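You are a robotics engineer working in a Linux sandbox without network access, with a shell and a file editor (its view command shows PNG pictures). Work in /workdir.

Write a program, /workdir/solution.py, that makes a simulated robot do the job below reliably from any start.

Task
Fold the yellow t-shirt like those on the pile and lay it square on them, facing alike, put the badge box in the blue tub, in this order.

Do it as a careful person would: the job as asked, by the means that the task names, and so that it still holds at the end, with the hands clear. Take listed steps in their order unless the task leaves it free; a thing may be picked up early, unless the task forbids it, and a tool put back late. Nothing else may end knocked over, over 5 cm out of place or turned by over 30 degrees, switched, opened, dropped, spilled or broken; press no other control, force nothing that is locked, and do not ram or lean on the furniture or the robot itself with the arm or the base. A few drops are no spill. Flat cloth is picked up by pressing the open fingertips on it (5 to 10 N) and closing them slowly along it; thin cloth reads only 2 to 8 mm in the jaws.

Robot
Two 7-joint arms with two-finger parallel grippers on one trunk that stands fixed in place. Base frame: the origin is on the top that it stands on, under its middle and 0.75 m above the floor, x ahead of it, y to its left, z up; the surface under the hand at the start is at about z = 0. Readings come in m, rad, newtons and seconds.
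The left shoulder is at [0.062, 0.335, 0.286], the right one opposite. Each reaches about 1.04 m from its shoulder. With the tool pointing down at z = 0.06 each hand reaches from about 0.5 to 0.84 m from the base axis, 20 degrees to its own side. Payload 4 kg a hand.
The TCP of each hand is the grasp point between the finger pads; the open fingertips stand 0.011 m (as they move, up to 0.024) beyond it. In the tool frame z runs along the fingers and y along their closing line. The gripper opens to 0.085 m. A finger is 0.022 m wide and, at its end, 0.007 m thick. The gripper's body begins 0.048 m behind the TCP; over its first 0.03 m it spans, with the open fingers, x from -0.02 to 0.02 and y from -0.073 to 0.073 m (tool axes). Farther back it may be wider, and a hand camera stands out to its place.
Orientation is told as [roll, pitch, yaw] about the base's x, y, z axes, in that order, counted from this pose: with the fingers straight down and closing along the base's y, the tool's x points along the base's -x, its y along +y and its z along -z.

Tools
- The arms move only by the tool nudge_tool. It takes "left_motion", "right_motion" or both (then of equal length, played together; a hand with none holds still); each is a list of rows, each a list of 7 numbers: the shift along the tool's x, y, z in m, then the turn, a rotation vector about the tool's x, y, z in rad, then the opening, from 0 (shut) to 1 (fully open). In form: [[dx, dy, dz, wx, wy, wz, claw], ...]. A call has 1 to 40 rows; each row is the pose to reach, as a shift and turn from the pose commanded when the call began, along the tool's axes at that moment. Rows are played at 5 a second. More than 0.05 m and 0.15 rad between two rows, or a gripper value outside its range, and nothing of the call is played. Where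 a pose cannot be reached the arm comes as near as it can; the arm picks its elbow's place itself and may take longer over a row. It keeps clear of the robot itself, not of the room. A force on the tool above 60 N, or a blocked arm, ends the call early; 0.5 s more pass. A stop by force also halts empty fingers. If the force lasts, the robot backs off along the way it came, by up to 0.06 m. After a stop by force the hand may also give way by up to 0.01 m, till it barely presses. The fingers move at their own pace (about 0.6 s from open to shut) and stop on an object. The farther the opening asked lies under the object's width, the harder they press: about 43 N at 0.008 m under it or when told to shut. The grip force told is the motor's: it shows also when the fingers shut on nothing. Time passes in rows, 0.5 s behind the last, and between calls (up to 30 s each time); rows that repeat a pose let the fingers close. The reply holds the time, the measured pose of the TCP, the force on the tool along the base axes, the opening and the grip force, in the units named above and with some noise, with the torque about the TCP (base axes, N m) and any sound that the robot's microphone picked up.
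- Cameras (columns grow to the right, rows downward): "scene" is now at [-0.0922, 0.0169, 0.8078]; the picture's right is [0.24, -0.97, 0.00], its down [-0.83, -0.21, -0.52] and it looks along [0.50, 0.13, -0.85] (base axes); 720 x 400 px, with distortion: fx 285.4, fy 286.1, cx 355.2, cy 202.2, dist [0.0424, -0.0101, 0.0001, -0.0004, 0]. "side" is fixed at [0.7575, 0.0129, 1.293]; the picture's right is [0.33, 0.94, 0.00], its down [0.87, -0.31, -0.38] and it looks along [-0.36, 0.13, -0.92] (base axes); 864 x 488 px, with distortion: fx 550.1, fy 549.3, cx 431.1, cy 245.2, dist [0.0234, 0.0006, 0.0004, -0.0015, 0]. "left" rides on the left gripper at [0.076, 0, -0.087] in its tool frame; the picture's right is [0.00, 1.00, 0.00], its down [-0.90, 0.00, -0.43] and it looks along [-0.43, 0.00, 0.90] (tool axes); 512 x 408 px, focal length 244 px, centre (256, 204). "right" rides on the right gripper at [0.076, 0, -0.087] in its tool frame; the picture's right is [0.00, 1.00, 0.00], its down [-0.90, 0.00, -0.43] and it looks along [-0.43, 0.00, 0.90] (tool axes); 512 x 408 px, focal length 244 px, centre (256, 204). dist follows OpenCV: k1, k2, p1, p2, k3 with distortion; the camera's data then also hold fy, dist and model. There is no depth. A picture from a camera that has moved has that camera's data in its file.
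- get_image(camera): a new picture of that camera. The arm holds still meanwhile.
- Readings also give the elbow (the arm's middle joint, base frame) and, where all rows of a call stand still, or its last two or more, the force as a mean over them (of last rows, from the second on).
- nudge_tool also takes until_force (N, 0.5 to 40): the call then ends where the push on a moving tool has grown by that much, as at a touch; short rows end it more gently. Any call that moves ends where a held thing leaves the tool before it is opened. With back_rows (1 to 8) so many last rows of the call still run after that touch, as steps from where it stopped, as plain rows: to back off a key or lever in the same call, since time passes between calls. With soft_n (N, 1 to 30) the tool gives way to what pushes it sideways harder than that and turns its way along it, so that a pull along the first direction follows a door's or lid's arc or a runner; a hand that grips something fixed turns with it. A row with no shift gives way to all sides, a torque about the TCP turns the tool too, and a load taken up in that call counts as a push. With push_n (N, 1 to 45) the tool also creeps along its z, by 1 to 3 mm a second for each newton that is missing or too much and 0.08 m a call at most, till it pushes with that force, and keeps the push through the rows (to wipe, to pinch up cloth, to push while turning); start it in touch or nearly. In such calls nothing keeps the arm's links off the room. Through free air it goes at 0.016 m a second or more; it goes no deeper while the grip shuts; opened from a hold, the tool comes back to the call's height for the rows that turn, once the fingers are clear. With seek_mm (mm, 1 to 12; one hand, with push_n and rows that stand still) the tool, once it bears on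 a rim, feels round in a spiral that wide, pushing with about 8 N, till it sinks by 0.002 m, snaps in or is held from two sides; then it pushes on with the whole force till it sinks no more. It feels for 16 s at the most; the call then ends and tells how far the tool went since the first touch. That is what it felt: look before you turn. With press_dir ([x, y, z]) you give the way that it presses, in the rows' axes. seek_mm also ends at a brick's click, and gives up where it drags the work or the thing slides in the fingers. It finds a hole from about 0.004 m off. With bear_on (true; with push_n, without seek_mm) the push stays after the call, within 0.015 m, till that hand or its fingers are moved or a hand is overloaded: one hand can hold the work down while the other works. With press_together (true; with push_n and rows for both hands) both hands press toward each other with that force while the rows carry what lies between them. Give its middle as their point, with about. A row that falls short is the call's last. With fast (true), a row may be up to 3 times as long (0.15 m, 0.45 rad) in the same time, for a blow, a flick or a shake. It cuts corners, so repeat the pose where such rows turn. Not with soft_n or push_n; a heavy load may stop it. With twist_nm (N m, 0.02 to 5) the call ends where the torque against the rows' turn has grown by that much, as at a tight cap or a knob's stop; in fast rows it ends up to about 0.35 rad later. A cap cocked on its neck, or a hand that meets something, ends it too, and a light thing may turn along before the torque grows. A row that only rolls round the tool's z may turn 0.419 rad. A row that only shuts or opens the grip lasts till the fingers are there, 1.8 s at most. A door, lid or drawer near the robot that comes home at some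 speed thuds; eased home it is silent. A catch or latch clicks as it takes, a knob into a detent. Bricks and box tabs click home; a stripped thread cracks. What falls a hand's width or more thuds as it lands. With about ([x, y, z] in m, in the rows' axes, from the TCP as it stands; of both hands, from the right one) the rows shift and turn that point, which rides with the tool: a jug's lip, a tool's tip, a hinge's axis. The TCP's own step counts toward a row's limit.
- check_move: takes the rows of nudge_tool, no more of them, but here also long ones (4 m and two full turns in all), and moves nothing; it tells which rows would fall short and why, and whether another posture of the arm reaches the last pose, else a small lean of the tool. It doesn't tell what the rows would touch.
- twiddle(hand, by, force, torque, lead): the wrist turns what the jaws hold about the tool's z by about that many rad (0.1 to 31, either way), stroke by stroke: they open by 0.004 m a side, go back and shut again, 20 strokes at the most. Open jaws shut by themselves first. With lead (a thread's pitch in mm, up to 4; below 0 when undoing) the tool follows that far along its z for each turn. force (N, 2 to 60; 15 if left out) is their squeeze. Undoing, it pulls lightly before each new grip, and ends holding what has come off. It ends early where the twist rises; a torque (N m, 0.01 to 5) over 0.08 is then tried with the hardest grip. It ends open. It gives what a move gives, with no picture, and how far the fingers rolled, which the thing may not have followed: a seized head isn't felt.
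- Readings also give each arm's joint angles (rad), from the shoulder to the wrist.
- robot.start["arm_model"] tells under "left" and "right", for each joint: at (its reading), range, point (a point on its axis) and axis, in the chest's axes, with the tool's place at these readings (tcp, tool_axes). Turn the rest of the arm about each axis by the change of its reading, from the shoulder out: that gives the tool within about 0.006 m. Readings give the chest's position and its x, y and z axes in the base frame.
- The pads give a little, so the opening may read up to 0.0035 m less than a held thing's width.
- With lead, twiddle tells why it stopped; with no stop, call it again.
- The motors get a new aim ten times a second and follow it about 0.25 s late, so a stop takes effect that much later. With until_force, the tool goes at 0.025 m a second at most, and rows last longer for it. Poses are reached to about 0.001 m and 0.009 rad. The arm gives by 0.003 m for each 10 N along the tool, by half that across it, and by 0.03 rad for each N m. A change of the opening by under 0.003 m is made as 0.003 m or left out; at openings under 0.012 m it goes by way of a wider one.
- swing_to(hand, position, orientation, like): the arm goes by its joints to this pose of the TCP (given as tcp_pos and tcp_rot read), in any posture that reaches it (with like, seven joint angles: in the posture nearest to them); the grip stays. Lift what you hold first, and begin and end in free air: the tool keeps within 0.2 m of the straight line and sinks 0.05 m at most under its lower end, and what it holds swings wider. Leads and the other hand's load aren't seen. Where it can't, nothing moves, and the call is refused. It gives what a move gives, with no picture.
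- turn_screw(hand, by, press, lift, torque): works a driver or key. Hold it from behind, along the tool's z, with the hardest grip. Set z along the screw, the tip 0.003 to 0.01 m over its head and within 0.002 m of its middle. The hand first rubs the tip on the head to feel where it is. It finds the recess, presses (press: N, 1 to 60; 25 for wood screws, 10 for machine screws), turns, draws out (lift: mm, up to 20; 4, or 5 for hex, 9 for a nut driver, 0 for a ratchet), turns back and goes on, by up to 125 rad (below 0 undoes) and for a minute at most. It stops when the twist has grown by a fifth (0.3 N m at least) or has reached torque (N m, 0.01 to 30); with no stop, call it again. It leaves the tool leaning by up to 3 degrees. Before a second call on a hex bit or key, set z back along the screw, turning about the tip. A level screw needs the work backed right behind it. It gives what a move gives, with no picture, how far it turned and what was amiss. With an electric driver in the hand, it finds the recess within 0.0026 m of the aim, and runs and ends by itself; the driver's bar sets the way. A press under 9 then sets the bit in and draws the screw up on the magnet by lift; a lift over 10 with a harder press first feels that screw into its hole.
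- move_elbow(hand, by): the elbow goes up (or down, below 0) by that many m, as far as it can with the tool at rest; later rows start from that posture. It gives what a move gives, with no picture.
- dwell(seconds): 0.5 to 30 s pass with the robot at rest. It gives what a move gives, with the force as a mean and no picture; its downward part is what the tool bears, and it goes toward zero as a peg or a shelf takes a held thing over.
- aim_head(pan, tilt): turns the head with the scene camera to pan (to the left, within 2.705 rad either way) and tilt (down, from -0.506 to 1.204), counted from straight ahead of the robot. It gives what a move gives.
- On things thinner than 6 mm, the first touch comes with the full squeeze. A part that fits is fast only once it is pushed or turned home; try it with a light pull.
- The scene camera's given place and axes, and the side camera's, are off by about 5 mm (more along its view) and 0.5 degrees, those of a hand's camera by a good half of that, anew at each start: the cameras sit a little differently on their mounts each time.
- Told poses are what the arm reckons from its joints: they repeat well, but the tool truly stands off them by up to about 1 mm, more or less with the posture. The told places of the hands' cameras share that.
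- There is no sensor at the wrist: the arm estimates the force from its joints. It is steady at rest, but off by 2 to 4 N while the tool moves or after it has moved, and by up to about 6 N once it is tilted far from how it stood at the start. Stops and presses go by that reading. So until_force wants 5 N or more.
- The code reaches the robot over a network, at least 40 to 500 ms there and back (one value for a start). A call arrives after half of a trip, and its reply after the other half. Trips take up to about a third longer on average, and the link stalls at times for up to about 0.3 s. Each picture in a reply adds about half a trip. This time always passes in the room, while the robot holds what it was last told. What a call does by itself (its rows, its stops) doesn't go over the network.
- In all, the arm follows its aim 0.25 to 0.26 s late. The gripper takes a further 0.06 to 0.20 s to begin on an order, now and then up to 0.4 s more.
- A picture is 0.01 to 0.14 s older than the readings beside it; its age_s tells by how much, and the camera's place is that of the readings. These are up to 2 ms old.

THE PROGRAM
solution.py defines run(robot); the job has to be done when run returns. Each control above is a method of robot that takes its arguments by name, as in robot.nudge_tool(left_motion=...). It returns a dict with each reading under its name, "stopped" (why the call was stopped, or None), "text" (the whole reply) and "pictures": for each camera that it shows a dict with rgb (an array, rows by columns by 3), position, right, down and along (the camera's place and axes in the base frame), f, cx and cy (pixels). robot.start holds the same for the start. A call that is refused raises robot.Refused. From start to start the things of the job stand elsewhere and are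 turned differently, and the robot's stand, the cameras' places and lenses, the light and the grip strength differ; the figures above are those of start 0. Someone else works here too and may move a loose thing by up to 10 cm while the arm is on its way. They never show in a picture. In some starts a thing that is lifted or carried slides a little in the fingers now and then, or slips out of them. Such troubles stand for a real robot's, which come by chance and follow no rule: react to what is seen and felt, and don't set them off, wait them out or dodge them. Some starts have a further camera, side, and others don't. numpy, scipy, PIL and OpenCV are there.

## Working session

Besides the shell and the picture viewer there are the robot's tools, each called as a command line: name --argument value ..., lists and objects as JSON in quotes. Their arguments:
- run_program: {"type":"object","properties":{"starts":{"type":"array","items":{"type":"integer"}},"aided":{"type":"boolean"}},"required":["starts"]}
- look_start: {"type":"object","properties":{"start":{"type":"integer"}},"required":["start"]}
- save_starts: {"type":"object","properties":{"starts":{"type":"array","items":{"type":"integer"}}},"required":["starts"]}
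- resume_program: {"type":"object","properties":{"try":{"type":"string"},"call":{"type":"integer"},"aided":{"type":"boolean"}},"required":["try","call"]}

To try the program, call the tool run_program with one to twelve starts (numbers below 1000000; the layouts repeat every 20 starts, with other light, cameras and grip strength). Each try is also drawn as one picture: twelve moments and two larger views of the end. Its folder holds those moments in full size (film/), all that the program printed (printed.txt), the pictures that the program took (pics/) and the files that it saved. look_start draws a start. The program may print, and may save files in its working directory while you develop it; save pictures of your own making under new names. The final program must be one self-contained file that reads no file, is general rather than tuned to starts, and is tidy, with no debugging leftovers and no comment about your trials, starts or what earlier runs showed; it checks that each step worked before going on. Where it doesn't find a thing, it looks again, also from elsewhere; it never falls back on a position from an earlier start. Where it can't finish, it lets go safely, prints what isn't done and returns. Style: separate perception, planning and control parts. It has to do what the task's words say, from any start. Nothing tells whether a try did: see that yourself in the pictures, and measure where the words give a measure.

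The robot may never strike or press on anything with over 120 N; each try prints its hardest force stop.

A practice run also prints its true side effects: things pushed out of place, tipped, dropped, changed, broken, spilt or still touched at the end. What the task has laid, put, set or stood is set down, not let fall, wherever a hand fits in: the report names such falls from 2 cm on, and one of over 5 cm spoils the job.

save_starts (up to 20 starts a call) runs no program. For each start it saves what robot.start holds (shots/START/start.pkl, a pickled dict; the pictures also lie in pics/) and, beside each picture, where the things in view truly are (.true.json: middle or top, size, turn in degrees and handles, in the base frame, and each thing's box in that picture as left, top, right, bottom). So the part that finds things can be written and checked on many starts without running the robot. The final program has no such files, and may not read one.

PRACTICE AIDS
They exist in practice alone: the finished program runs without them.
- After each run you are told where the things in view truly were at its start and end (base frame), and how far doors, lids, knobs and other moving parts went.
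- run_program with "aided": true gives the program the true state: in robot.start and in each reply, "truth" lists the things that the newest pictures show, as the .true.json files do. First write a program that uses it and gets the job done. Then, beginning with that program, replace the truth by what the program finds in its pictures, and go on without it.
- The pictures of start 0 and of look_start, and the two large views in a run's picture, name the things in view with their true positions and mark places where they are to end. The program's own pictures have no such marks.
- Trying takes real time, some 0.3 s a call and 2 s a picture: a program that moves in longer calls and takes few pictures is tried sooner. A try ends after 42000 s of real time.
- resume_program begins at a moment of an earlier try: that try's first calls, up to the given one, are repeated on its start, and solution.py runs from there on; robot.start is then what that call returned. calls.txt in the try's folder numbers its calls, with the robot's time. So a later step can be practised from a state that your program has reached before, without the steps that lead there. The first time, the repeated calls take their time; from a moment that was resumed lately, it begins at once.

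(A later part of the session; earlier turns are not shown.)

run_program --starts '[5,6,7,8,9,10,12,13,14,15,16,17]' --aided true

```text
start 5: the program ran to its end; ended at 291 s after 148 calls; force stops 0; side effects: shirt basket was pushed out of place; fair tee is still touched; picture: runs/016_start5/film.png
truly, at the start (base frame, m): yellow t-shirt middle [0.386, -0.144, 0.05], its own corners (two of the hem, then the upper outer ends) [[0.344, -0.241, 0.006], [0.362, -0.21, 0.006], [0.426, -0.241, 0.035], [0.412, -0.239, 0.008]], the middle of its top edge [0.408, -0.085, 0.083], 13% lying open; badge box middle [0.651, 0.481, 0.019], turned -113.0 degrees; fair tub top [0.659, 0.703, 0.004], turned 97.0 degrees; shirt basket middle [0.392, -0.14, 0.03], turned 90.0 degrees; helper tray middle [0.651, 0.481, 0.005], turned -117.0 degrees; yellow plug middle [0.147, 0.425, 0.012], turned -91.0 degrees; folded yellow t-shirt middle [0.376, 0.732, 0.035], turned 91.0 degrees; folded yellow t-shirt middle [0.37, 0.728, 0.015], turned 89.0 degrees; blue plug middle [0.113, 0.455, 0.011], turned -178.0 degrees; shirt board middle [0.377, 0.73, 0.003], turned 90.0 degrees
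truly, at the end (base frame, m): yellow t-shirt middle [0.624, -0.059, 0.681], its own corners (two of the hem, then the upper outer ends) [[0.662, -0.111, 0.391], [0.662, -0.089, 0.325], [0.543, -0.035, 0.556], [0.571, -0.088, 0.749]], the middle of its top edge [0.641, -0.114, 0.881], 8% lying open; badge box middle [0.651, 0.481, 0.019], turned -113.0 degrees; fair tub top [0.659, 0.703, 0.004], turned 97.0 degrees; folded yellow t-shirt middle [0.375, 0.722, 0.035], turned 91.0 degrees; folded yellow t-shirt middle [0.37, 0.72, 0.015], turned 88.0 degrees; shirt board middle [0.379, 0.723, 0.003], turned 90.0 degrees; yellow lead middle [0.147, 0.635, 0.007]; yellow plug middle [0.147, 0.425, 0.012], turned -91.0 degrees; blue plug middle [0.113, 0.455, 0.011], turned -178.0 degrees; helper tray middle [0.651, 0.481, 0.005], turned -117.0 degrees; blue lead middle [0.113, 0.665, 0.007]; grey plug middle [0.079, 0.435, 0.011], turned -178.0 degrees; grey lead middle [0.079, 0.645, 0.007]; blue tub middle [0.659, 0.703, 0.018], turned 97.0 degrees; lead tray middle [0.062, 0.655, 0.005], turned 90.0 degrees; green plug middle [0.045, 0.47, 0.011], turned -21.0 degrees
Trying again: the shirt does not lie square.

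start 6: the program ran to its end; ended at 301 s after 163 calls; force stops 0; side effects: helper tray was pushed out of place; shirt basket was pushed out of place; fair tee is still touched; picture: runs/016_start6/film.png
truly, at the start (base frame, m): yellow t-shirt middle [0.4, -0.109, 0.05], its own corners (two of the hem, then the upper outer ends) [[0.364, -0.209, 0.006], [0.38, -0.177, 0.006], [0.445, -0.204, 0.035], [0.432, -0.203, 0.008]], the middle of its top edge [0.418, -0.049, 0.083], 12% lying open; badge box middle [0.592, 0.452, 0.019], turned -47.0 degrees; fair tub top [0.647, 0.7, 0.004], turned 90.0 degrees; shirt basket middle [0.405, -0.105, 0.03], turned 94.0 degrees; helper tray middle [0.592, 0.452, 0.005], turned -51.0 degrees; folded yellow t-shirt middle [0.376, 0.732, 0.035], turned 91.0 degrees; folded yellow t-shirt middle [0.37, 0.728, 0.015], turned 89.0 degrees; yellow plug middle [0.147, 0.425, 0.012], turned -91.0 degrees; shirt board middle [0.377, 0.73, 0.003], turned 90.0 degrees; blue plug middle [0.113, 0.455, 0.011], turned -178.0 degrees; blue tub middle [0.647, 0.7, 0.018], turned 90.0 degrees; yellow lead middle [0.147, 0.635, 0.007]; grey plug middle [0.079, 0.435, 0.011], turned -178.0 degrees
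truly, at the end (base frame, m): yellow t-shirt middle [0.619, -0.06, 0.659], its own corners (two of the hem, then the upper outer ends) [[0.682, -0.085, 0.368], [0.626, -0.056, 0.291], [0.556, -0.099, 0.539], [0.605, -0.111, 0.743]], the middle of its top edge [0.601, -0.102, 0.901], 8% lying open; badge box middle [0.662, 0.547, 0.019], turned -44.0 degrees; fair tub top [0.647, 0.7, 0.004], turned 90.0 degrees; folded yellow t-shirt middle [0.382, 0.719, 0.035], turned 91.0 degrees; folded yellow t-shirt middle [0.377, 0.717, 0.015], turned 88.0 degrees; shirt board middle [0.385, 0.724, 0.003], turned 90.0 degrees
Trying again: the shirt does not lie square.

start 7: the program ran to its end; ended at 326 s after 149 calls; force stops 0; side effects: shirt board was pushed out of place; helper tray was pushed out of place; shirt basket was pushed out of place; fair tee is still touched; picture: runs/016_start7/film.png
truly, at the start (base frame, m): yellow t-shirt middle [0.404, -0.125, 0.05], its own corners (two of the hem, then the upper outer ends) [[0.358, -0.22, 0.006], [0.377, -0.19, 0.006], [0.439, -0.223, 0.035], [0.426, -0.221, 0.008]], the middle of its top edge [0.429, -0.067, 0.083], 12% lying open; badge box middle [0.653, 0.451, 0.019], turned 50.0 degrees; fair tub top [0.66, 0.702, 0.004], turned 94.0 degrees; shirt basket middle [0.41, -0.121, 0.03], turned 87.0 degrees; helper tray middle [0.653, 0.451, 0.005], turned 46.0 degrees; yellow plug middle [0.147, 0.425, 0.012], turned -91.0 degrees
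truly, at the end (base frame, m): yellow t-shirt middle [0.398, 0.396, 0.41], its own corners (two of the hem, then the upper outer ends) [[0.288, 0.376, 0.516], [0.275, 0.379, 0.2], [0.316, 0.422, 0.105], [0.339, 0.363, 0.424]], the middle of its top edge [0.224, 0.406, 0.449], 8% lying open; badge box middle [0.674, 0.542, 0.019], turned 50.0 degrees; fair tub top [0.66, 0.702, 0.004], turned 94.0 degrees

start 8: the program ran to its end; ended at 276 s after 133 calls; force stops 0; side effects: shirt basket was pushed out of place; fair tee is still touched; picture: runs/016_start8/film.png
truly, at the start (base frame, m): yellow t-shirt middle [0.391, -0.126, 0.05], its own corners (two of the hem, then the upper outer ends) [[0.354, -0.225, 0.006], [0.37, -0.194, 0.006], [0.435, -0.221, 0.035], [0.422, -0.221, 0.008]], the middle of its top edge [0.411, -0.066, 0.083], 12% lying open; badge box middle [0.653, 0.507, 0.019], turned -117.0 degrees; fair tub top [0.662, 0.683, 0.004], turned 94.0 degrees; shirt basket middle [0.397, -0.123, 0.03], turned 93.0 degrees; helper tray middle [0.653, 0.507, 0.005], turned -121.0 degrees; folded yellow t-shirt middle [0.376, 0.732, 0.035], turned 91.0 degrees; blue tub middle [0.662, 0.683, 0.018], turned 94.0 degrees; folded yellow t-shirt middle [0.37, 0.728, 0.015], turned 89.0 degrees; shirt board middle [0.377, 0.73, 0.003], turned 90.0 degrees
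truly, at the end (base frame, m): yellow t-shirt middle [0.607, 0.055, 0.555], its own corners (two of the hem, then the upper outer ends) [[0.599, 0.093, 0.495], [0.675, 0.08, 0.714], [0.681, 0.019, 0.425], [0.553, 0.05, 0.262]], the middle of its top edge [0.623, 0.055, 0.346], 8% lying open; badge box middle [0.653, 0.507, 0.019], turned -117.0 degrees; fair tub top [0.662, 0.683, 0.004], turned 94.0 degrees

start 9: the program ran to its end; ended at 271 s after 146 calls; force stops 0; side effects: shirt basket was pushed out of place; fair tee is still touched; picture: runs/016_start9/film.png
truly, at the start (base frame, m): yellow t-shirt middle [0.404, -0.114, 0.05], its own corners (two of the hem, then the upper outer ends) [[0.368, -0.214, 0.006], [0.384, -0.182, 0.006], [0.449, -0.209, 0.035], [0.436, -0.208, 0.008]], the middle of its top edge [0.423, -0.054, 0.083], 12% lying open; badge box middle [0.657, 0.537, 0.019], turned -82.0 degrees; fair tub top [0.649, 0.695, 0.004], turned 94.0 degrees; shirt basket middle [0.41, -0.111, 0.03], turned 93.0 degrees; folded yellow t-shirt middle [0.376, 0.732, 0.035], turned 91.0 degrees; folded yellow t-shirt middle [0.37, 0.728, 0.015], turned 89.0 degrees; helper tray middle [0.657, 0.537, 0.005], turned -86.0 degrees; yellow plug middle [0.147, 0.425, 0.012], turned -91.0 degrees; shirt board middle [0.377, 0.73, 0.003], turned 90.0 degrees
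truly, at the end (base frame, m): yellow t-shirt middle [0.333, -0.008, 0.008], its own corners (two of the hem, then the upper outer ends) [[0.691, -0.192, 0.002], [0.629, 0.245, 0.002], [0.177, 0.213, 0.036], [0.269, -0.21, 0.025]], the middle of its top edge [0.241, -0.027, 0.006], 65% lying open; badge box middle [0.657, 0.537, 0.019], turned -82.0 degrees; fair tub top [0.649, 0.695, 0.004], turned 94.0 degrees; yellow plug middle [0.147, 0.425, 0.012], turned -91.0 degrees; grey plug middle [0.079, 0.435, 0.011], turned -178.0 degrees; blue plug middle [0.113, 0.455, 0.011], turned -178.0 degrees; white plug middle [0.011, 0.42, 0.012], turned -78.0 degrees; green plug middle [0.045, 0.47, 0.011], turned -21.0 degrees; shirt basket middle [0.408, -0.366, 0.03], turned 91.0 degrees; red plug middle [-0.023, 0.46, 0.011], turned -5.0 degrees
Trying again: the shirt does not lie spread out with its print up.

start 10: the program ran to its end; ended at 399 s after 194 calls; force stops 0; side effects: none; picture: runs/016_start10/film.png
truly, at the start (base frame, m): yellow t-shirt middle [0.395, -0.095, 0.05], its own corners (two of the hem, then the upper outer ends) [[0.361, -0.195, 0.006], [0.376, -0.163, 0.006], [0.442, -0.189, 0.035], [0.428, -0.188, 0.008]], the middle of its top edge [0.413, -0.034, 0.083], 12% lying open; badge box middle [0.631, 0.458, 0.019], turned 125.0 degrees; fair tub top [0.665, 0.683, 0.004], turned 90.0 degrees; helper tray middle [0.631, 0.458, 0.005], turned 121.0 degrees; shirt basket middle [0.401, -0.091, 0.03], turned 94.0 degrees; yellow plug middle [0.147, 0.425, 0.012], turned -91.0 degrees; blue plug middle [0.113, 0.455, 0.011], turned -178.0 degrees; folded yellow t-shirt middle [0.376, 0.732, 0.035], turned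 91.0 degrees; folded yellow t-shirt middle [0.37, 0.728, 0.015], turned 89.0 degrees; shirt board middle [0.377, 0.73, 0.003], turned 90.0 degrees; grey plug middle [0.079, 0.435, 0.011], turned -178.0 degrees
truly, at the end (base frame, m): yellow t-shirt middle [0.398, 0.735, 0.056], its own corners (two of the hem, then the upper outer ends) [[0.268, 0.665, 0.047], [0.28, 0.769, 0.05], [0.332, 0.689, 0.046], [0.341, 0.76, 0.056]], the middle of its top edge [0.208, 0.727, 0.049], 31% lying open; badge box middle [0.665, 0.683, 0.019], turned -90.0 degrees; fair tub top [0.665, 0.683, 0.004], turned 90.0 degrees; helper tray middle [0.631, 0.471, 0.005], turned 124.0 degrees; shirt basket middle [0.399, -0.087, 0.03], turned 90.0 degrees
The badge box is in the tub, and the shirt is on the pile.

start 12: the program ran to its end; ended at 316 s after 149 calls; force stops 0; side effects: shirt basket was pushed out of place; shirt board was pushed out of place; fair tee is still touched; picture: runs/016_start12/film.png
truly, at the start (base frame, m): yellow t-shirt middle [0.403, -0.105, 0.05], its own corners (two of the hem, then the upper outer ends) [[0.356, -0.2, 0.006], [0.375, -0.17, 0.006], [0.437, -0.204, 0.035], [0.424, -0.202, 0.008]], the middle of its top edge [0.428, -0.047, 0.083], 12% lying open; badge box middle [0.669, 0.47, 0.019], turned -57.0 degrees; fair tub top [0.647, 0.7, 0.004], turned 90.0 degrees; shirt basket middle [0.409, -0.102, 0.03], turned 87.0 degrees; helper tray middle [0.669, 0.47, 0.005], turned -61.0 degrees; folded yellow t-shirt middle [0.376, 0.732, 0.035], turned 91.0 degrees; folded yellow t-shirt middle [0.37, 0.728, 0.015], turned 89.0 degrees; yellow plug middle [0.147, 0.425, 0.012], turned -91.0 degrees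; shirt board middle [0.377, 0.73, 0.003], turned 90.0 degrees
truly, at the end (base frame, m): yellow t-shirt middle [0.48, 0.062, 0.007], its own corners (two of the hem, then the upper outer ends) [[0.685, -0.069, 0.002], [0.258, -0.087, 0.006], [0.241, 0.031, 0.001], [0.747, 0.001, -0.012]], the middle of its top edge [0.479, -0.13, 0.002], 48% lying open; badge box middle [0.669, 0.47, 0.019], turned -57.0 degrees; fair tub top [0.647, 0.7, 0.004], turned 90.0 degrees; helper tray middle [0.669, 0.47, 0.005], turned -61.0 degrees; folded yellow t-shirt middle [0.371, 0.408, 0.015], turned 89.0 degrees; shirt board middle [0.378, 0.402, 0.003], turned 90.0 degrees; folded yellow t-shirt middle [0.376, 0.415, 0.035], turned 92.0 degrees; shirt basket middle [0.413, -0.365, 0.03], turned 90.0 degrees

start 13: the program ran to its end; ended at 265 s after 152 calls; force stops 0; side effects: shirt basket was pushed out of place; picture: runs/016_start13/film.png
truly, at the start (base frame, m): yellow t-shirt middle [0.41, -0.108, 0.05], its own corners (two of the hem, then the upper outer ends) [[0.358, -0.2, 0.006], [0.378, -0.171, 0.006], [0.438, -0.209, 0.035], [0.425, -0.206, 0.008]], the middle of its top edge [0.438, -0.052, 0.083], 12% lying open; badge box middle [0.646, 0.547, 0.019], turned 75.0 degrees; fair tub top [0.645, 0.703, 0.004], turned 91.0 degrees; folded yellow t-shirt middle [0.376, 0.732, 0.035], turned 91.0 degrees; yellow plug middle [0.147, 0.845, 0.011], turned -2.0 degrees; blue plug middle [0.113, 0.875, 0.011], turned -2.0 degrees; folded yellow t-shirt middle [0.37, 0.728, 0.015], turned 89.0 degrees; blue lead middle [0.113, 0.665, 0.007]; grey plug middle [0.079, 0.855, 0.011], turned -2.0 degrees; shirt board middle [0.377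, 0.73, 0.003], turned 90.0 degrees; yellow lead middle [0.147, 0.635, 0.007]; shirt basket middle [0.416, -0.105, 0.03], turned 84.0 degrees; grey lead middle [0.079, 0.645, 0.007]; green lead middle [0.045, 0.68, 0.007]; green plug middle [0.045, 0.89, 0.012], turned -95.0 degrees; lead tray middle [0.062, 0.655, 0.005], turned 90.0 degrees
truly, at the end (base frame, m): yellow t-shirt middle [0.262, 0.15, 0.014], its own corners (two of the hem, then the upper outer ends) [[0.213, 0.511, 0.033], [0.46, 0.332, 0.004], [0.39, -0.097, 0.013], [0.214, 0.259, 0.001]], the middle of its top edge [0.245, -0.041, 0.018], 41% lying open; badge box middle [0.646, 0.547, 0.019], turned 75.0 degrees; fair tub top [0.645, 0.703, 0.004], turned 91.0 degrees; yellow lead middle [0.147, 0.635, 0.007]; yellow plug middle [0.147, 0.425, 0.012], turned -91.0 degrees; blue plug middle [0.113, 0.455, 0.011], turned -178.0 degrees; blue lead middle [0.113, 0.665, 0.007]; grey plug middle [0.079, 0.435, 0.011], turned -178.0 degrees; grey lead middle [0.079, 0.645, 0.007]; green plug middle [0.045, 0.47, 0.011], turned -21.0 degrees; lead tray middle [0.062, 0.655, 0.005], turned 90.0 degrees; green lead middle [0.045, 0.68, 0.007]; folded yellow t-shirt middle [0.376, 0.732, 0.035], turned 91.0 degrees; white lead middle [0.011, 0.63, 0.007]; folded yellow t-shirt middle [0.37, 0.728, 0.015], turned 89.0 degrees; white plug middle [0.011, 0.42, 0.012], turned -78.0 degrees
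Trying again: an arm did not get to its place.

start 14: the program ran to its end; ended at 282 s after 140 calls; force stops 0; side effects: shirt board was pushed out of place; shirt basket was pushed out of place; fair tee is still touched; picture: runs/016_start14/film.png
truly, at the start (base frame, m): yellow t-shirt middle [0.386, -0.144, 0.05], its own corners (two of the hem, then the upper outer ends) [[0.344, -0.241, 0.006], [0.362, -0.21, 0.006], [0.426, -0.241, 0.035], [0.412, -0.239, 0.008]], the middle of its top edge [0.408, -0.085, 0.083], 13% lying open; badge box middle [0.653, 0.483, 0.019], turned -83.0 degrees; fair tub top [0.655, 0.689, 0.004], turned 85.0 degrees; shirt basket middle [0.392, -0.14, 0.03], turned 90.0 degrees; yellow plug middle [0.147, 0.425, 0.012], turned -91.0 degrees
truly, at the end (base frame, m): yellow t-shirt middle [0.4, 0.418, 0.057], its own corners (two of the hem, then the upper outer ends) [[0.269, 0.358, 0.046], [0.277, 0.456, 0.049], [0.333, 0.392, 0.046], [0.365, 0.447, 0.056]], the middle of its top edge [0.217, 0.384, 0.051], 30% lying open; badge box middle [0.653, 0.483, 0.019], turned -83.0 degrees; fair tub top [0.655, 0.689, 0.004], turned 85.0 degrees; folded yellow t-shirt middle [0.378, 0.408, 0.035], turned 92.0 degrees; shirt board middle [0.38, 0.395, 0.003], turned 91.0 degrees; folded yellow t-shirt middle [0.373, 0.401, 0.015], turned 89.0 degrees; yellow plug middle [0.147, 0.425, 0.012], turned -91.0 degrees; blue plug middle [0.113, 0.455, 0.011], turned -178.0 degrees; grey plug middle [0.079, 0.435, 0.011], turned -178.0 degrees; green plug middle [0.045, 0.47, 0.011], turned -21.0 degrees; white plug middle [0.011, 0.42, 0.012], turned -78.0 degrees; red plug middle [-0.023, 0.46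, 0.011], turned -5.0 degrees; yellow lead middle [0.147, 0.635, 0.007]; grey lead middle [0.079, 0.645, 0.007]; blue lead middle [0.113, 0.665, 0.007]; lead tray middle [0.062, 0.655, 0.005], turned 90.0 degrees
Trying again: the shirt does not lie square.

start 15: the program ran to its end; ended at 305 s after 150 calls; force stops 0; side effects: shirt basket was pushed out of place; fair tee is still touched; picture: runs/016_start15/film.png
truly, at the start (base frame, m): yellow t-shirt middle [0.389, -0.115, 0.05], its own corners (two of the hem, then the upper outer ends) [[0.346, -0.211, 0.006], [0.364, -0.181, 0.006], [0.428, -0.212, 0.035], [0.414, -0.21, 0.008]], the middle of its top edge [0.412, -0.056, 0.083], 12% lying open; badge box middle [0.657, 0.534, 0.019], turned -2.0 degrees; fair tub top [0.656, 0.684, 0.004], turned 83.0 degrees; shirt basket middle [0.395, -0.111, 0.03], turned 89.0 degrees; helper tray middle [0.657, 0.534, 0.005], turned -6.0 degrees; folded yellow t-shirt middle [0.376, 0.732, 0.035], turned 91.0 degrees; folded yellow t-shirt middle [0.37, 0.728, 0.015], turned 89.0 degrees; yellow plug middle [0.147, 0.425, 0.012], turned -91.0 degrees; shirt board middle [0.377, 0.73, 0.003], turned 90.0 degrees
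truly, at the end (base frame, m): yellow t-shirt middle [0.617, -0.062, 0.665], its own corners (two of the hem, then the upper outer ends) [[0.701, -0.068, 0.373], [0.629, -0.072, 0.301], [0.547, -0.086, 0.548], [0.573, -0.111, 0.746]], the middle of its top edge [0.624, -0.103, 0.9], 9% lying open; badge box middle [0.657, 0.534, 0.019], turned -2.0 degrees; fair tub top [0.656, 0.684, 0.004], turned 83.0 degrees; folded yellow t-shirt middle [0.381, 0.725, 0.035], turned 92.0 degrees; folded yellow t-shirt middle [0.376, 0.721, 0.015], turned 89.0 degrees; shirt board middle [0.383, 0.723, 0.003], turned 90.0 degrees; yellow lead middle [0.147, 0.635, 0.007]; yellow plug middle [0.147, 0.425, 0.012], turned -91.0 degrees; blue plug middle [0.113, 0.455, 0.011], turned -178.0 degrees; helper tray middle [0.657, 0.534, 0.005], turned -6.0 degrees; blue lead middle [0.113, 0.665, 0.007]; blue tub middle [0.656, 0.684, 0.018], turned 83.0 degrees; grey plug middle [0.079, 0.435, 0.011], turned -178.0 degrees; grey lead middle [0.079, 0.645, 0.007]; lead tray middle [0.062, 0.655, 0.005], turned 90.0 degrees; green plug middle [0.045, 0.47, 0.011], turned -21.0 degrees
Trying again: the shirt does not lie square.

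start 16: the program ran to its end; ended at 288 s after 157 calls; force stops 0; side effects: shirt basket was pushed out of place; fair tee is still touched; picture: runs/016_start16/film.png
truly, at the start (base frame, m): yellow t-shirt middle [0.392, -0.091, 0.05], its own corners (two of the hem, then the upper outer ends) [[0.349, -0.188, 0.006], [0.367, -0.157, 0.006], [0.43, -0.188, 0.035], [0.417, -0.187, 0.008]], the middle of its top edge [0.415, -0.032, 0.083], 12% lying open; badge box middle [0.657, 0.514, 0.019], turned -84.0 degrees; fair tub top [0.662, 0.7, 0.004], turned 87.0 degrees; shirt basket middle [0.398, -0.087, 0.03], turned 89.0 degrees; folded yellow t-shirt middle [0.376, 0.732, 0.035], turned 91.0 degrees; folded yellow t-shirt middle [0.37, 0.728, 0.015], turned 89.0 degrees; yellow plug middle [0.147, 0.425, 0.012], turned -91.0 degrees; shirt board middle [0.377, 0.73, 0.003], turned 90.0 degrees; blue plug middle [0.113, 0.455, 0.011], turned -178.0 degrees; yellow lead middle [0.147, 0.635, 0.007]; helper tray middle [0.657, 0.514, 0.005], turned -88.0 degrees; grey plug middle [0.079, 0.435, 0.011], turned -178.0 degrees; blue lead middle [0.113, 0.665, 0.007]
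truly, at the end (base frame, m): yellow t-shirt middle [0.621, -0.064, 0.691], its own corners (two of the hem, then the upper outer ends) [[0.658, -0.12, 0.403], [0.642, -0.061, 0.336], [0.555, -0.039, 0.556], [0.579, -0.093, 0.755]], the middle of its top edge [0.61, -0.124, 0.889], 8% lying open; badge box middle [0.657, 0.514, 0.019], turned -84.0 degrees; fair tub top [0.662, 0.7, 0.004], turned 87.0 degrees; helper tray middle [0.657, 0.514, 0.005], turned -88.0 degrees
Trying again: the shirt does not lie square.

start 17: the program ran to its end; ended at 303 s after 160 calls; force stops 0; side effects: shirt basket was pushed out of place; shirt board was pushed out of place; helper tray was pushed out of place; fair tee is still touched; picture: runs/016_start17/film.png
truly, at the start (base frame, m): yellow t-shirt middle [0.402, -0.142, 0.05], its own corners (two of the hem, then the upper outer ends) [[0.361, -0.239, 0.006], [0.378, -0.208, 0.006], [0.442, -0.238, 0.035], [0.428, -0.237, 0.008]], the middle of its top edge [0.423, -0.082, 0.083], 12% lying open; badge box middle [0.643, 0.468, 0.019], turned -149.0 degrees; fair tub top [0.656, 0.7, 0.004], turned 94.0 degrees; shirt basket middle [0.408, -0.138, 0.03], turned 90.0 degrees; helper tray middle [0.643, 0.468, 0.005], turned -153.0 degrees
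truly, at the end (base frame, m): yellow t-shirt middle [0.614, -0.065, 0.686], its own corners (two of the hem, then the upper outer ends) [[0.657, -0.077, 0.404], [0.609, -0.055, 0.323], [0.567, -0.117, 0.557], [0.612, -0.138, 0.753]], the middle of its top edge [0.649, -0.124, 0.892], 8% lying open; badge box middle [0.66, 0.545, 0.019], turned -147.0 degrees; fair tub top [0.656, 0.7, 0.004], turned 94.0 degrees; shirt board middle [0.379, 0.402, 0.003], turned 90.0 degrees; folded yellow t-shirt middle [0.372, 0.407, 0.015], turned 89.0 degrees; folded yellow t-shirt middle [0.378, 0.414, 0.035], turned 92.0 degrees; yellow plug middle [0.147, 0.425, 0.012], turned -91.0 degrees; blue plug middle [0.113, 0.455, 0.011], turned -178.0 degrees; grey plug middle [0.079, 0.435, 0.011], turned -178.0 degrees; helper tray middle [0.661, 0.535, 0.005], turned -147.0 degrees; green plug middle [0.045, 0.47, 0.011], turned -21.0 degrees; white plug middle [0.011, 0.42, 0.012], turned -78.0 degrees
Trying again: the shirt does not lie square.
```

```bash
cd /workdir; ls runs | tail -15; cp -r runs/016_start* keep/ 2>/dev/null; du -sh keep; df -h /workdir | tail -1; for n in 5 6 7 8 9 10 12 13 14 15 16 17; do echo "== $n"; grep -E "LAID|SQUARE|HALVED|Traceback|Error|PRINT|END|STOPPED|TROUBLE" keep/016_start$n/log.txt | sed "s/{'corners.*'top_z'/top_z/; s/np.float64//g" | cut -c1-330; done
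```

```text
015_start2
015_start3
015_start4
016_start10
016_start12
016_start13
016_start14
016_start15
016_start16
016_start17
016_start5
016_start6
016_start7
016_start8
016_start9
857M	keep
/dev/vda        252G  6.7G   75G   9% /
== 5
  HALVED True [-0.007  0.001] angle -2.5 cover 1.0 neckline 0.015
  LAID [104] 0 0.03 7 [[-0.132, 0.366, 0.079], [-0.131, 0.025, 0.051], [0.142, 0.039, 0.065], [0.121, 0.367, 0.07]] top_z: 0.107, 'lies_open': 0.28}
  LAID [110] 1 0.03 2 [[-0.145, 0.362, 0.079], [-0.159, 0.024, 0.055], [0.141, 0.043, 0.074], [0.12, 0.366, 0.069]] top_z: 0.103, 'lies_open': 0.31}
  LAID [116] 2 0.038 2 [[-0.149, 0.369, 0.081], [-0.171, 0.028, 0.043], [0.141, 0.043, 0.073], [0.12, 0.366, 0.068]] top_z: 0.087, 'lies_open': 0.31}
  LAID [122] 3 0.022 7 [[-0.14, 0.371, 0.069], [-0.158, 0.024, 0.049], [0.14, 0.043, 0.071], [0.119, 0.366, 0.067]] top_z: 0.09, 'lies_open': 0.3}
  SQUARE [135] offset [-0.014 -0.   ] angle 1.6 edges [[-0.004, 0.0, 0.006], [0.014, 0.016, 0.018], [0.002, 0.006, 0.012]] out [(0.012), (0.018), (0.014)] rise [0.014 0.022 0.032] False top_z: 0.087, 'lies_open': 0.31}
PRINT Trying again: the shirt does not lie square.
STOPPED Fri Jan  1 23:58:54 2027
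END 290.8 Fri Jan  1 23:58:54 2027
== 6
  HALVED True [0.002 0.01 ] angle -2.0 cover 1.0 neckline 0.009
  LAID [118] 0 0.03 2 [[-0.157, 0.323, 0.091], [-0.148, 0.022, 0.06], [0.145, 0.037, 0.086], [0.129, 0.37, 0.08]] top_z: 0.107, 'lies_open': 0.3}
  LAID [124] 1 0.038 2 [[-0.177, 0.323, 0.057], [-0.165, 0.028, 0.032], [0.143, 0.045, 0.071], [0.128, 0.369, 0.08]] top_z: 0.092, 'lies_open': 0.3}
  LAID [130] 2 0.022 7 [[-0.101, 0.364, 0.101], [-0.138, 0.053, 0.046], [0.138, 0.04, 0.081], [0.128, 0.369, 0.079]] top_z: 0.105, 'lies_open': 0.27}
  LAID [136] 3 0.03 7 [[-0.117, 0.361, 0.079], [-0.138, 0.047, 0.046], [0.146, 0.046, 0.071], [0.127, 0.369, 0.078]] top_z: 0.103, 'lies_open': 0.28}
  SQUARE [149] offset [-0.006 -0.012] angle 3.3 edges [[-0.01, -0.002, 0.004], [-0.006, 0.01, 0.024], [-0.004, 0.0, 0.004]] out [(0.004), (0.024), (0.004)] rise [0.027 0.043 0.055] False top_z: 0.103, 'lies_open': 0.3}
PRINT Trying again: the shirt does not lie square.
STOPPED Fri Jan  1 23:58:46 2027
END 300.5 Fri Jan  1 23:58:46 2027
== 7
  HALVED True [0.002 0.003] angle -0.7 cover 1.0 neckline 0.008
STOPPED Fri Jan  1 23:58:32 2027
END 325.6 Fri Jan  1 23:58:32 2027
== 8
STOPPED Fri Jan  1 23:58:44 2027
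END 275.4 Fri Jan  1 23:58:44 2027
== 9
< [69] t=132.7 fold_in_half TROUBLE the shirt does not lie spread out with its print up
PRINT Trying again: the shirt does not lie spread out with its print up.
  HALVED False [ 0.1   -0.074] angle 136.5 cover 0.975 neckline 0.018
STOPPED Fri Jan  1 23:58:34 2027
END 271.1 Fri Jan  1 23:58:34 2027
== 10
  HALVED True [0.008 0.009] angle -1.1 cover 1.0 neckline 0.006
  LAID [116] 0 0.03 2 [[-0.137, 0.367, 0.073], [-0.151, 0.019, 0.058], [0.148, 0.047, 0.064], [0.134, 0.356, 0.086]] top_z: 0.091, 'lies_open': 0.3}
  LAID [122] 1 0.038 2 [[-0.149, 0.363, 0.069], [-0.156, 0.022, 0.053], [0.149, 0.047, 0.062], [0.135, 0.355, 0.085]] top_z: 0.09, 'lies_open': 0.31}
  LAID [128] 2 0.022 7 [[-0.137, 0.364, 0.063], [-0.137, 0.017, 0.059], [0.148, 0.048, 0.061], [0.135, 0.355, 0.084]] top_z: 0.09, 'lies_open': 0.29}
  LAID [134] 3 0.03 7 [[-0.144, 0.361, 0.072], [-0.148, 0.019, 0.046], [0.15, 0.049, 0.061], [0.133, 0.354, 0.083]] top_z: 0.089, 'lies_open': 0.3}
  SQUARE [147] offset [-0.004 -0.012] angle 4.6 edges [[-0.002, 0.002, 0.008], [0.008, 0.014, 0.016], [-0.003, 0.001, 0.007]] out [(0.008), (0.016), (0.007)] rise [0.022 0.026 0.03 ] True top_z: 0.08, 'lies_open': 0.3}
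PRINT The badge box is in the tub, and the shirt is on the pile.
END 398.6 Fri Jan  1 23:56:53 2027
== 12
  HALVED True [-0.009  0.002] angle -2.2 cover 1.0 neckline 0.008
STOPPED Sat Jan  2 00:00:07 2027
END 315.9 Sat Jan  2 00:00:07 2027
== 13
< [47] t=74.3 take_tip TROUBLE an arm did not get to its place
< [47] t=74.3 take_corners TROUBLE an arm did not get to its place
< [47] t=74.3 lay_doubled TROUBLE an arm did not get to its place
PRINT Trying again: an arm did not get to its place.
  HALVED False [ 0.1   -0.039] angle 125.8 cover 0.943 neckline 0.066
STOPPED Fri Jan  1 23:58:24 2027
END 265.1 Fri Jan  1 23:58:24 2027
== 14
  HALVED True [-0.014 -0.001] angle -4.5 cover 1.0 neckline 0.008
  LAID [104] 0 0.03 2 [[-0.139, 0.349, 0.069], [-0.145, 0.029, 0.056], [0.141, 0.053, 0.081], [0.126, 0.366, 0.078]] top_z: 0.098, 'lies_open': 0.3}
  LAID [110] 1 0.038 2 [[-0.141, 0.369, 0.068], [-0.167, 0.034, 0.035], [0.141, 0.053, 0.08], [0.127, 0.363, 0.077]] top_z: 0.09, 'lies_open': 0.31}
  LAID [116] 2 0.022 7 [[-0.14, 0.369, 0.067], [-0.158, 0.026, 0.049], [0.142, 0.053, 0.08], [0.126, 0.362, 0.076]] top_z: 0.088, 'lies_open': 0.3}
  LAID [122] 3 0.03 7 [[-0.144, 0.367, 0.073], [-0.157, 0.019, 0.049], [0.141, 0.054, 0.079], [0.126, 0.362, 0.075]] top_z: 0.087, 'lies_open': 0.31}
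  SQUARE [135] offset [-0.014 -0.008] angle 3.9 edges [[-0.011, -0.009, 0.003], [0.018, 0.023, 0.025], [-0.004, 0.004, 0.014]] out [(0.011), (0.025), (0.016)] rise [0.017 0.025 0.027] False top_z: 0.081, 'lies_open': 0.31}
PRINT Trying again: the shirt does not lie square.
STOPPED Sat Jan  2 00:00:12 2027
END 281.7 Sat Jan  2 00:00:12 2027
== 15
  HALVED True [-0.007 -0.   ] angle -0.7 cover 1.0 neckline 0.008
  LAID [106] 0 0.038 2 [[-0.154, 0.332, 0.069], [-0.17, 0.027, 0.045], [0.14, 0.04, 0.082], [0.125, 0.359, 0.08]] top_z: 0.092, 'lies_open': 0.31}
  LAID [112] 1 0.022 7 [[-0.119, 0.356, 0.083], [-0.146, 0.019, 0.064], [0.144, 0.044, 0.084], [0.125, 0.359, 0.08]] top_z: 0.094, 'lies_open': 0.29}
  LAID [118] 2 0.03 7 [[-0.136, 0.349, 0.065], [-0.158, 0.02, 0.061], [0.144, 0.044, 0.083], [0.125, 0.358, 0.08]] top_z: 0.093, 'lies_open': 0.29}
  LAID [124] 3 0.03 2 [[-0.135, 0.359, 0.08], [-0.165, 0.029, 0.043], [0.144, 0.044, 0.083], [0.125, 0.358, 0.079]] top_z: 0.092, 'lies_open': 0.3}
  SQUARE [137] offset [-0.009 -0.003] angle 3.2 edges [[-0.001, 0.003, 0.009], [0.012, 0.019, 0.021], [-0.008, -0.004, 0.006]] out [(0.011), (0.021), (0.01)] rise [0.015 0.023 0.031] False top_z: 0.084, 'lies_open': 0.32}
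PRINT Trying again: the shirt does not lie square.
STOPPED Fri Jan  1 23:59:22 2027
END 305.1 Fri Jan  1 23:59:22 2027
== 16
  HALVED True [-0.     0.005] angle 0.1 cover 1.0 neckline 0.006
  LAID [110] 0 0.022 7 [[-0.109, 0.355, 0.083], [-0.144, 0.016, 0.052], [0.154, 0.047, 0.065], [0.133, 0.344, 0.084]] top_z: 0.097, 'lies_open': 0.29}
  LAID [116] 1 0.03 7 [[-0.117, 0.358, 0.089], [-0.161, 0.031, 0.046], [0.151, 0.045, 0.064], [0.128, 0.349, 0.075]] top_z: 0.098, 'lies_open': 0.29}
  LAID [122] 2 0.03 2 [[-0.118, 0.364, 0.073], [-0.156, 0.008, 0.057], [0.153, 0.049, 0.065], [0.128, 0.349, 0.075]] top_z: 0.088, 'lies_open': 0.3}
  LAID [128] 3 0.038 2 [[-0.124, 0.363, 0.076], [-0.166, 0.012, 0.05], [0.149, 0.05, 0.063], [0.128, 0.349, 0.074]] top_z: 0.092, 'lies_open': 0.3}
  SQUARE [141] offset [-0.014 -0.016] angle 4.6 edges [[-0.009, 0.001, 0.009], [0.005, 0.023, 0.027], [-0.005, -0.001, 0.005]] out [(0.009), (0.027), (0.007)] rise [0.021 0.029 0.039] False top_z: 0.09, 'lies_open': 0.31}
PRINT Trying again: the shirt does not lie square.
STOPPED Fri Jan  1 23:58:24 2027
END 287.9 Fri Jan  1 23:58:24 2027
== 17
  HALVED True [-0.001  0.009] angle -3.2 cover 1.0 neckline 0.013
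  LAID [118] 0 0.03 7 [[-0.134, 0.37, 0.07], [-0.128, 0.014, 0.06], [0.141, 0.036, 0.079], [0.126, 0.364, 0.077]] top_z: 0.089, 'lies_open': 0.3}
  LAID [124] 1 0.03 2 [[-0.148, 0.368, 0.059], [-0.168, 0.034, 0.023], [0.149, 0.048, 0.077], [0.126, 0.363, 0.077]] top_z: 0.096, 'lies_open': 0.32}
  LAID [130] 2 0.038 2 [[-0.158, 0.366, 0.06], [-0.178, 0.036, 0.024], [0.147, 0.047, 0.077], [0.126, 0.363, 0.076]] top_z: 0.096, 'lies_open': 0.31}
  LAID [136] 3 0.022 7 [[-0.145, 0.353, 0.059], [-0.143, 0.046, 0.043], [0.144, 0.047, 0.077], [0.125, 0.364, 0.076]] top_z: 0.104, 'lies_open': 0.28}
  SQUARE [149] offset [-0.014 -0.008] angle 2.1 edges [[-0.003, 0.001, 0.009], [-0.02, 0.013, 0.019], [0.004, 0.008, 0.01]] out [(0.009), (0.025), (0.01)] rise [0.019 0.037 0.051] False top_z: 0.104, 'lies_open': 0.29}
PRINT Trying again: the shirt does not lie square.
STOPPED Fri Jan  1 23:58:55 2027
END 302.8 Fri Jan  1 23:58:55 2027
```

```bash
cd /workdir; ls keep/016_start10 keep/016_start10/film | head -60; cat dev/pick.py; python3 - <<'E'
import cv2,glob,numpy as np
ims=[]
for n in (5,6,10,14,15,16,17):
    f=sorted(glob.glob(f'keep/016_start{n}/relief*.png'))[0]; im=cv2.resize(cv2.imread(f),None,fx=2,fy=2,interpolation=cv2.INTER_NEAREST); cv2.putText(im,str(n),(4,20),0,.7,(255,255,255),2); ims.append(im)
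ims.append(0*ims[0])
cv2.imwrite('sim/v1.png',np.vstack([np.hstack(ims[:4]),np.hstack(ims[4:])]))
E
```

```text
keep/016_start10:
calls.jsonl
calls.txt
film
film.png
ink.npy
log.txt
m043_neck.png
m043_print.png
m072_neck.png
m072_print.png
m097_print.png
m099_print.png
m147_print.png
pics
printed.txt
relief147.png
solution.py

keep/016_start10/film:
00_0s.png
01_28s.png
02_61s.png
03_83s.png
04_115s.png
05_128s.png
06_189s.png
07_215s.png
08_262s.png
09_285s.png
10_361s.png
11_399s.png
"""pick.py RUN COLS W 'spec' ... ; spec = KEY[+k]:camera[:x0,y0,x1,y1]  -> k-th picture of that camera after the log line matching KEY"""
import sys,re,glob,cv2,numpy as np
sys.path.insert(0,'/workdir/sim'); import mont
run,cols,w=sys.argv[1],int(sys.argv[2]),int(sys.argv[3]); ims=[];labels=[]
lanes=None
if '@' in run: run,l=run.split('@'); lanes=[int(x) for x in l.split(',')]
dirs=sorted(glob.glob(f'/workdir/keep/{run}_*start*') or glob.glob(f'/workdir/runs/{run}_*start*'),key=lambda d:int(re.findall(r'start(\d+)',d)[-1]))
for d in dirs:
    lane=int(re.findall(r'start(\d+)',d)[-1])
    if lanes and lane not in lanes: continue
    L=open(d+'/log.txt').read().split('\n')
    for spec in sys.argv[4:]:
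        p=spec.split(':'); m=re.match(r'(.*?)(?:#(\d+))?([+-]\d+)?$',p[0]); key,occ,k=m[1],int(m[2] or 0),int(m[3] or 0)
        hit=[l for l in L if re.search(key,l) and re.search(r'\[(\d+)\]',l)]
        im=None
        if len(hit)>occ:
            n=int(re.search(r'\[(\d+)\]',hit[occ])[1]); fs=sorted(glob.glob(f'{d}/pics/*_{p[1]}.png')); ns=[0]+[int(re.search(r'\[(\d+)\]',l)[1]) for l in L if 'get_image' in l and p[1] in l]
            i=sum(x<=n for x in ns)+k
            if 0<=i<len(fs):
                im=cv2.imread(fs[i]); lab=f'{lane}:{ns[i]}'
                if len(p)>2: x0,y0,x1,y1=map(int,p[2].split(',')); im=im[y0:y1,x0:x1]
        if im is not None: ims.append(im); labels.append(lab)
        elif len(sys.argv)>5: ims.append(np.zeros((10,20,3),np.uint8)); labels.append(str(lane))
mont.montage(ims,cols,w,labels=labels)Traceback (most recent call last):
  File "<stdin>", line 6, in <module>
    return _nx.concatenate(arrs, 0, dtype=dtype, casting=casting)
           ~~~~~~~~~~~~~~~^^^^^^^^^^^^^^^^^^^^^^^^^^^^^^^^^^^^^^^
ValueError: all the input array dimensions except for the concatenation axis must match exactly, but along dimension 1, the array at index 0 has size 1888 and the array at index 1 has size 1886
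```

View /workdir/keep/016_start10/film.png

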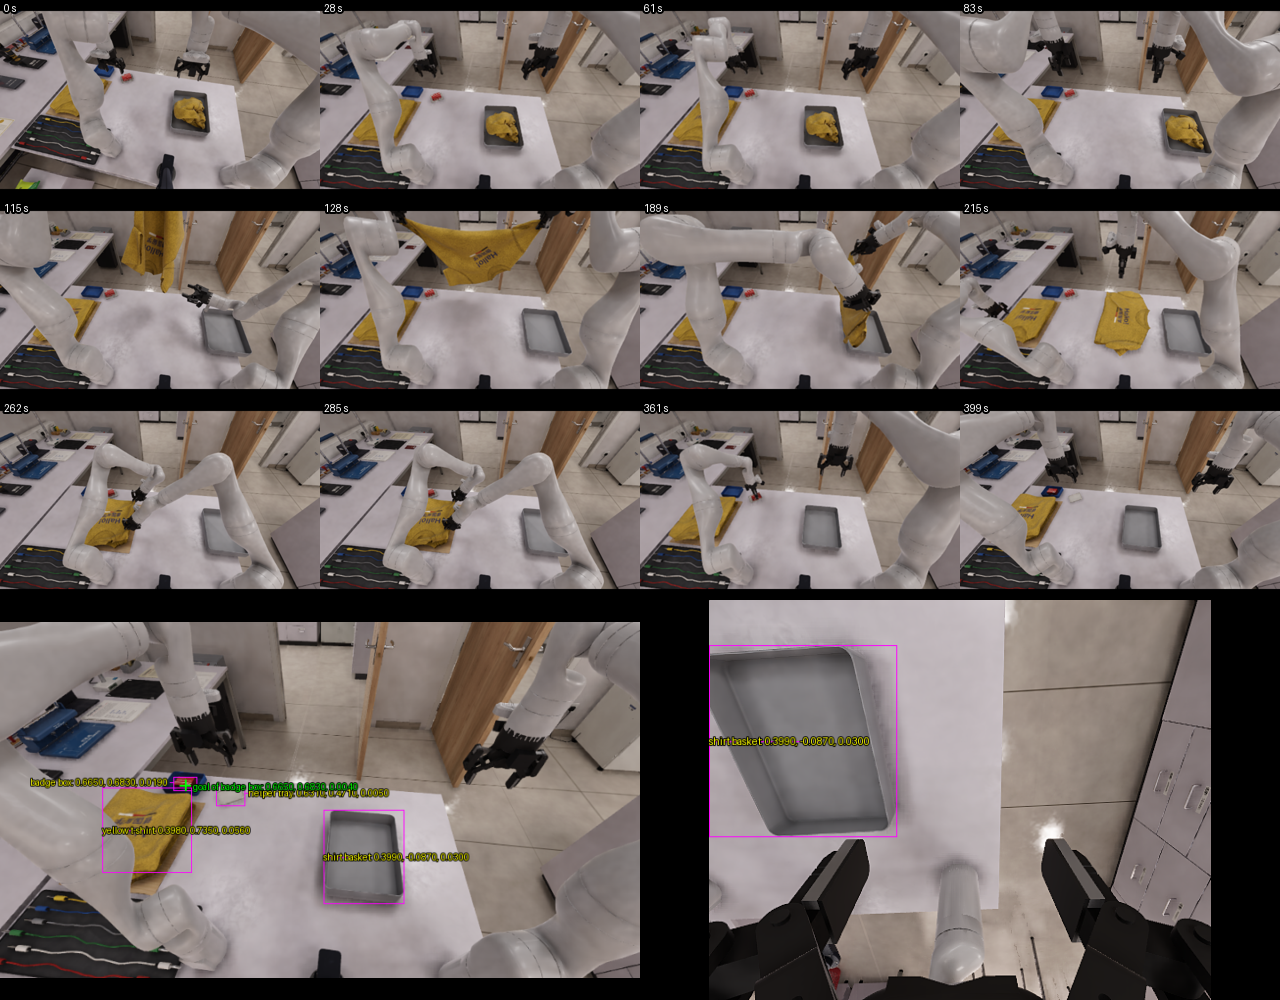

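View /workdir/sim/v1.png

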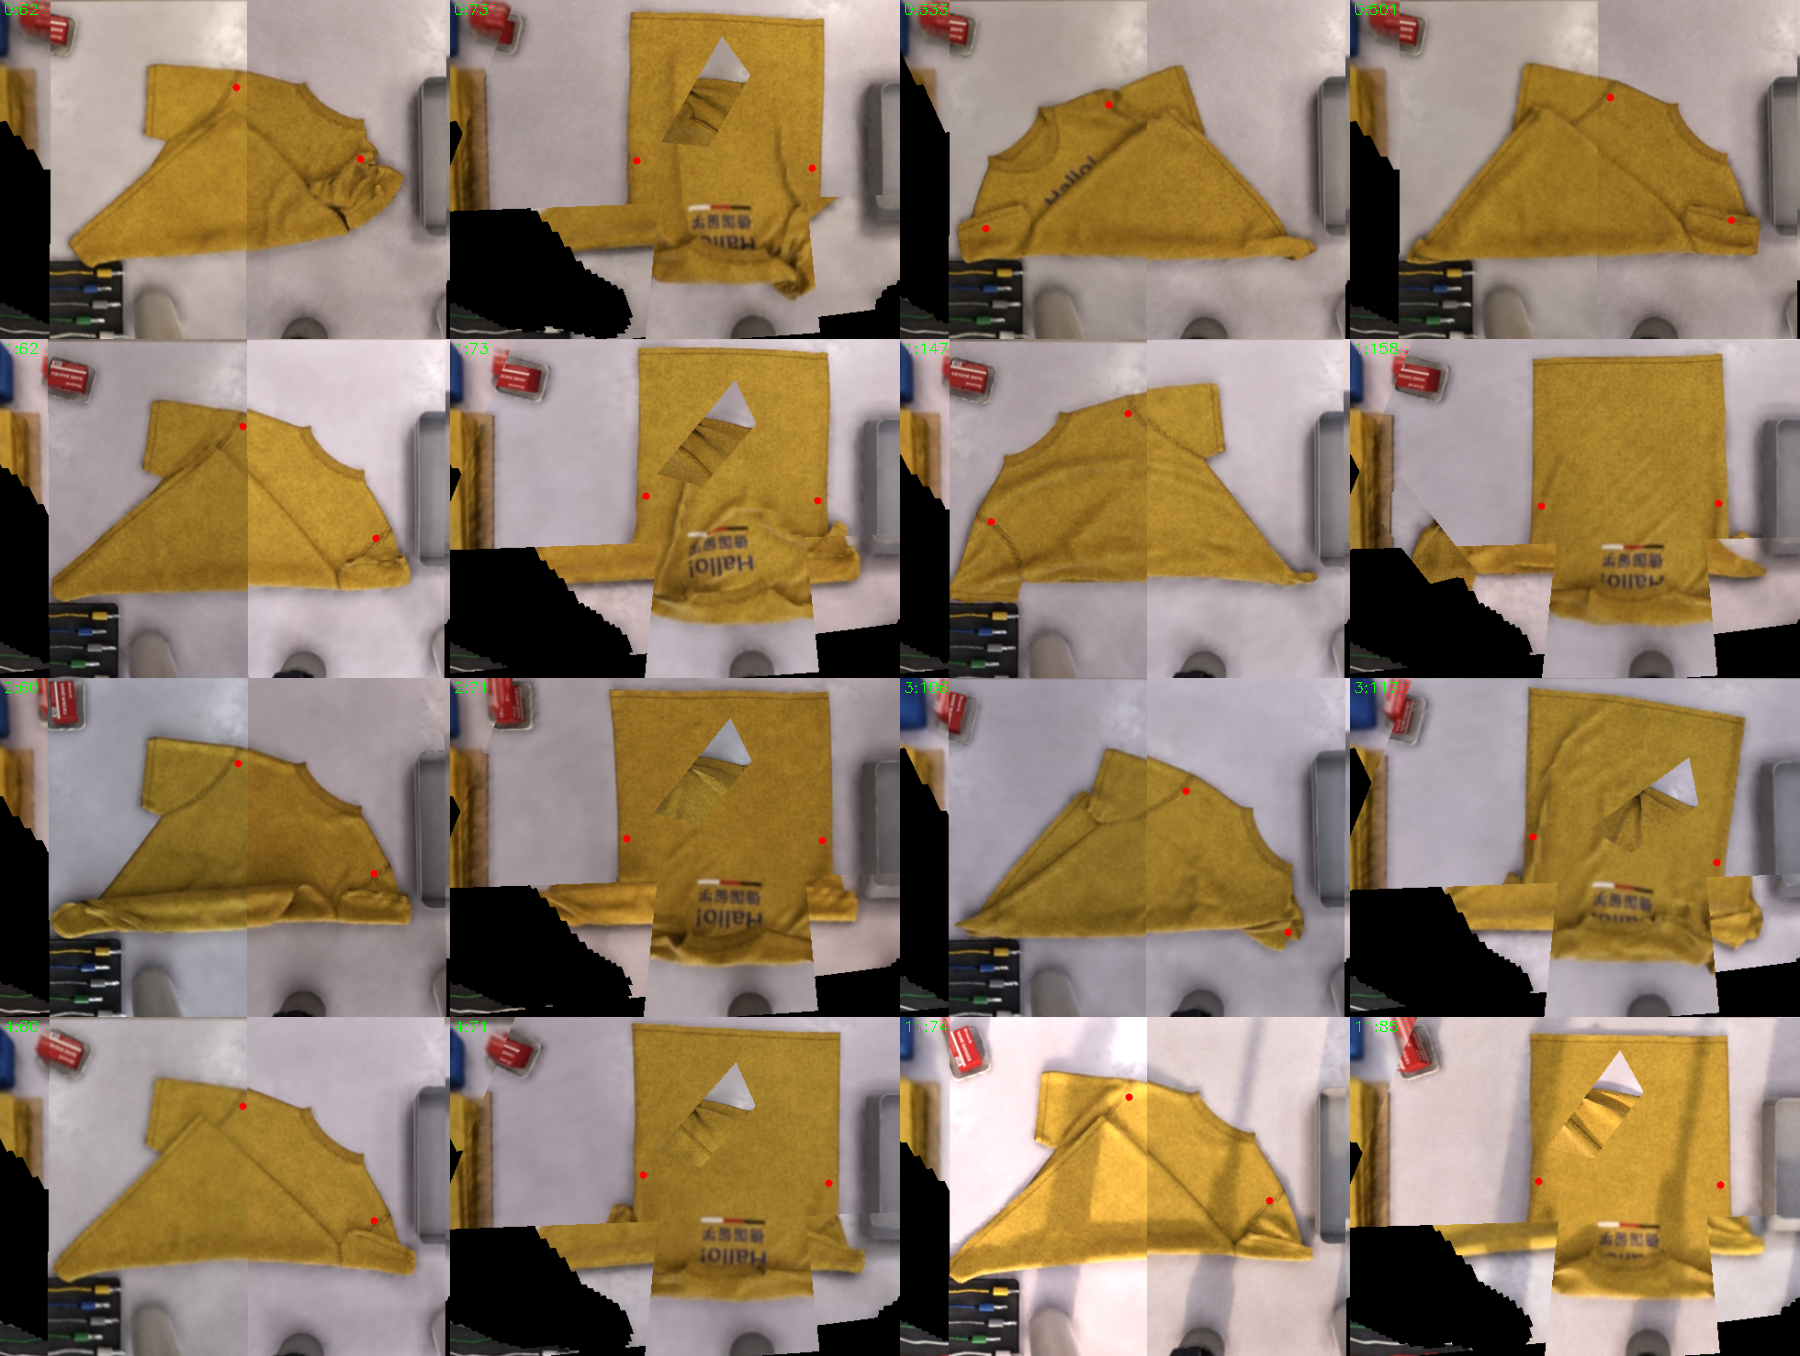

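```bash
cd /workdir; python3 - <<'E'
import cv2,glob,numpy as np
ims=[]
for n in (5,6,10,14,15,16,17):
    f=sorted(glob.glob(f'keep/016_start{n}/relief*.png'))[0]; im=cv2.resize(cv2.imread(f)[:200,:234],None,fx=2,fy=2,interpolation=cv2.INTER_NEAREST); cv2.putText(im,str(n),(4,20),0,.7,(255,255,255),2); ims.append(im)
ims.append(0*ims[0])
cv2.imwrite('sim/v1.png',np.vstack([np.hstack(ims[:4]),np.hstack(ims[4:])]))
E
python3 dev/pick.py 016@5,6,10,14,15,16,17 4 480 'SQUARE \[-3:left'
```

```text
(no output)
```

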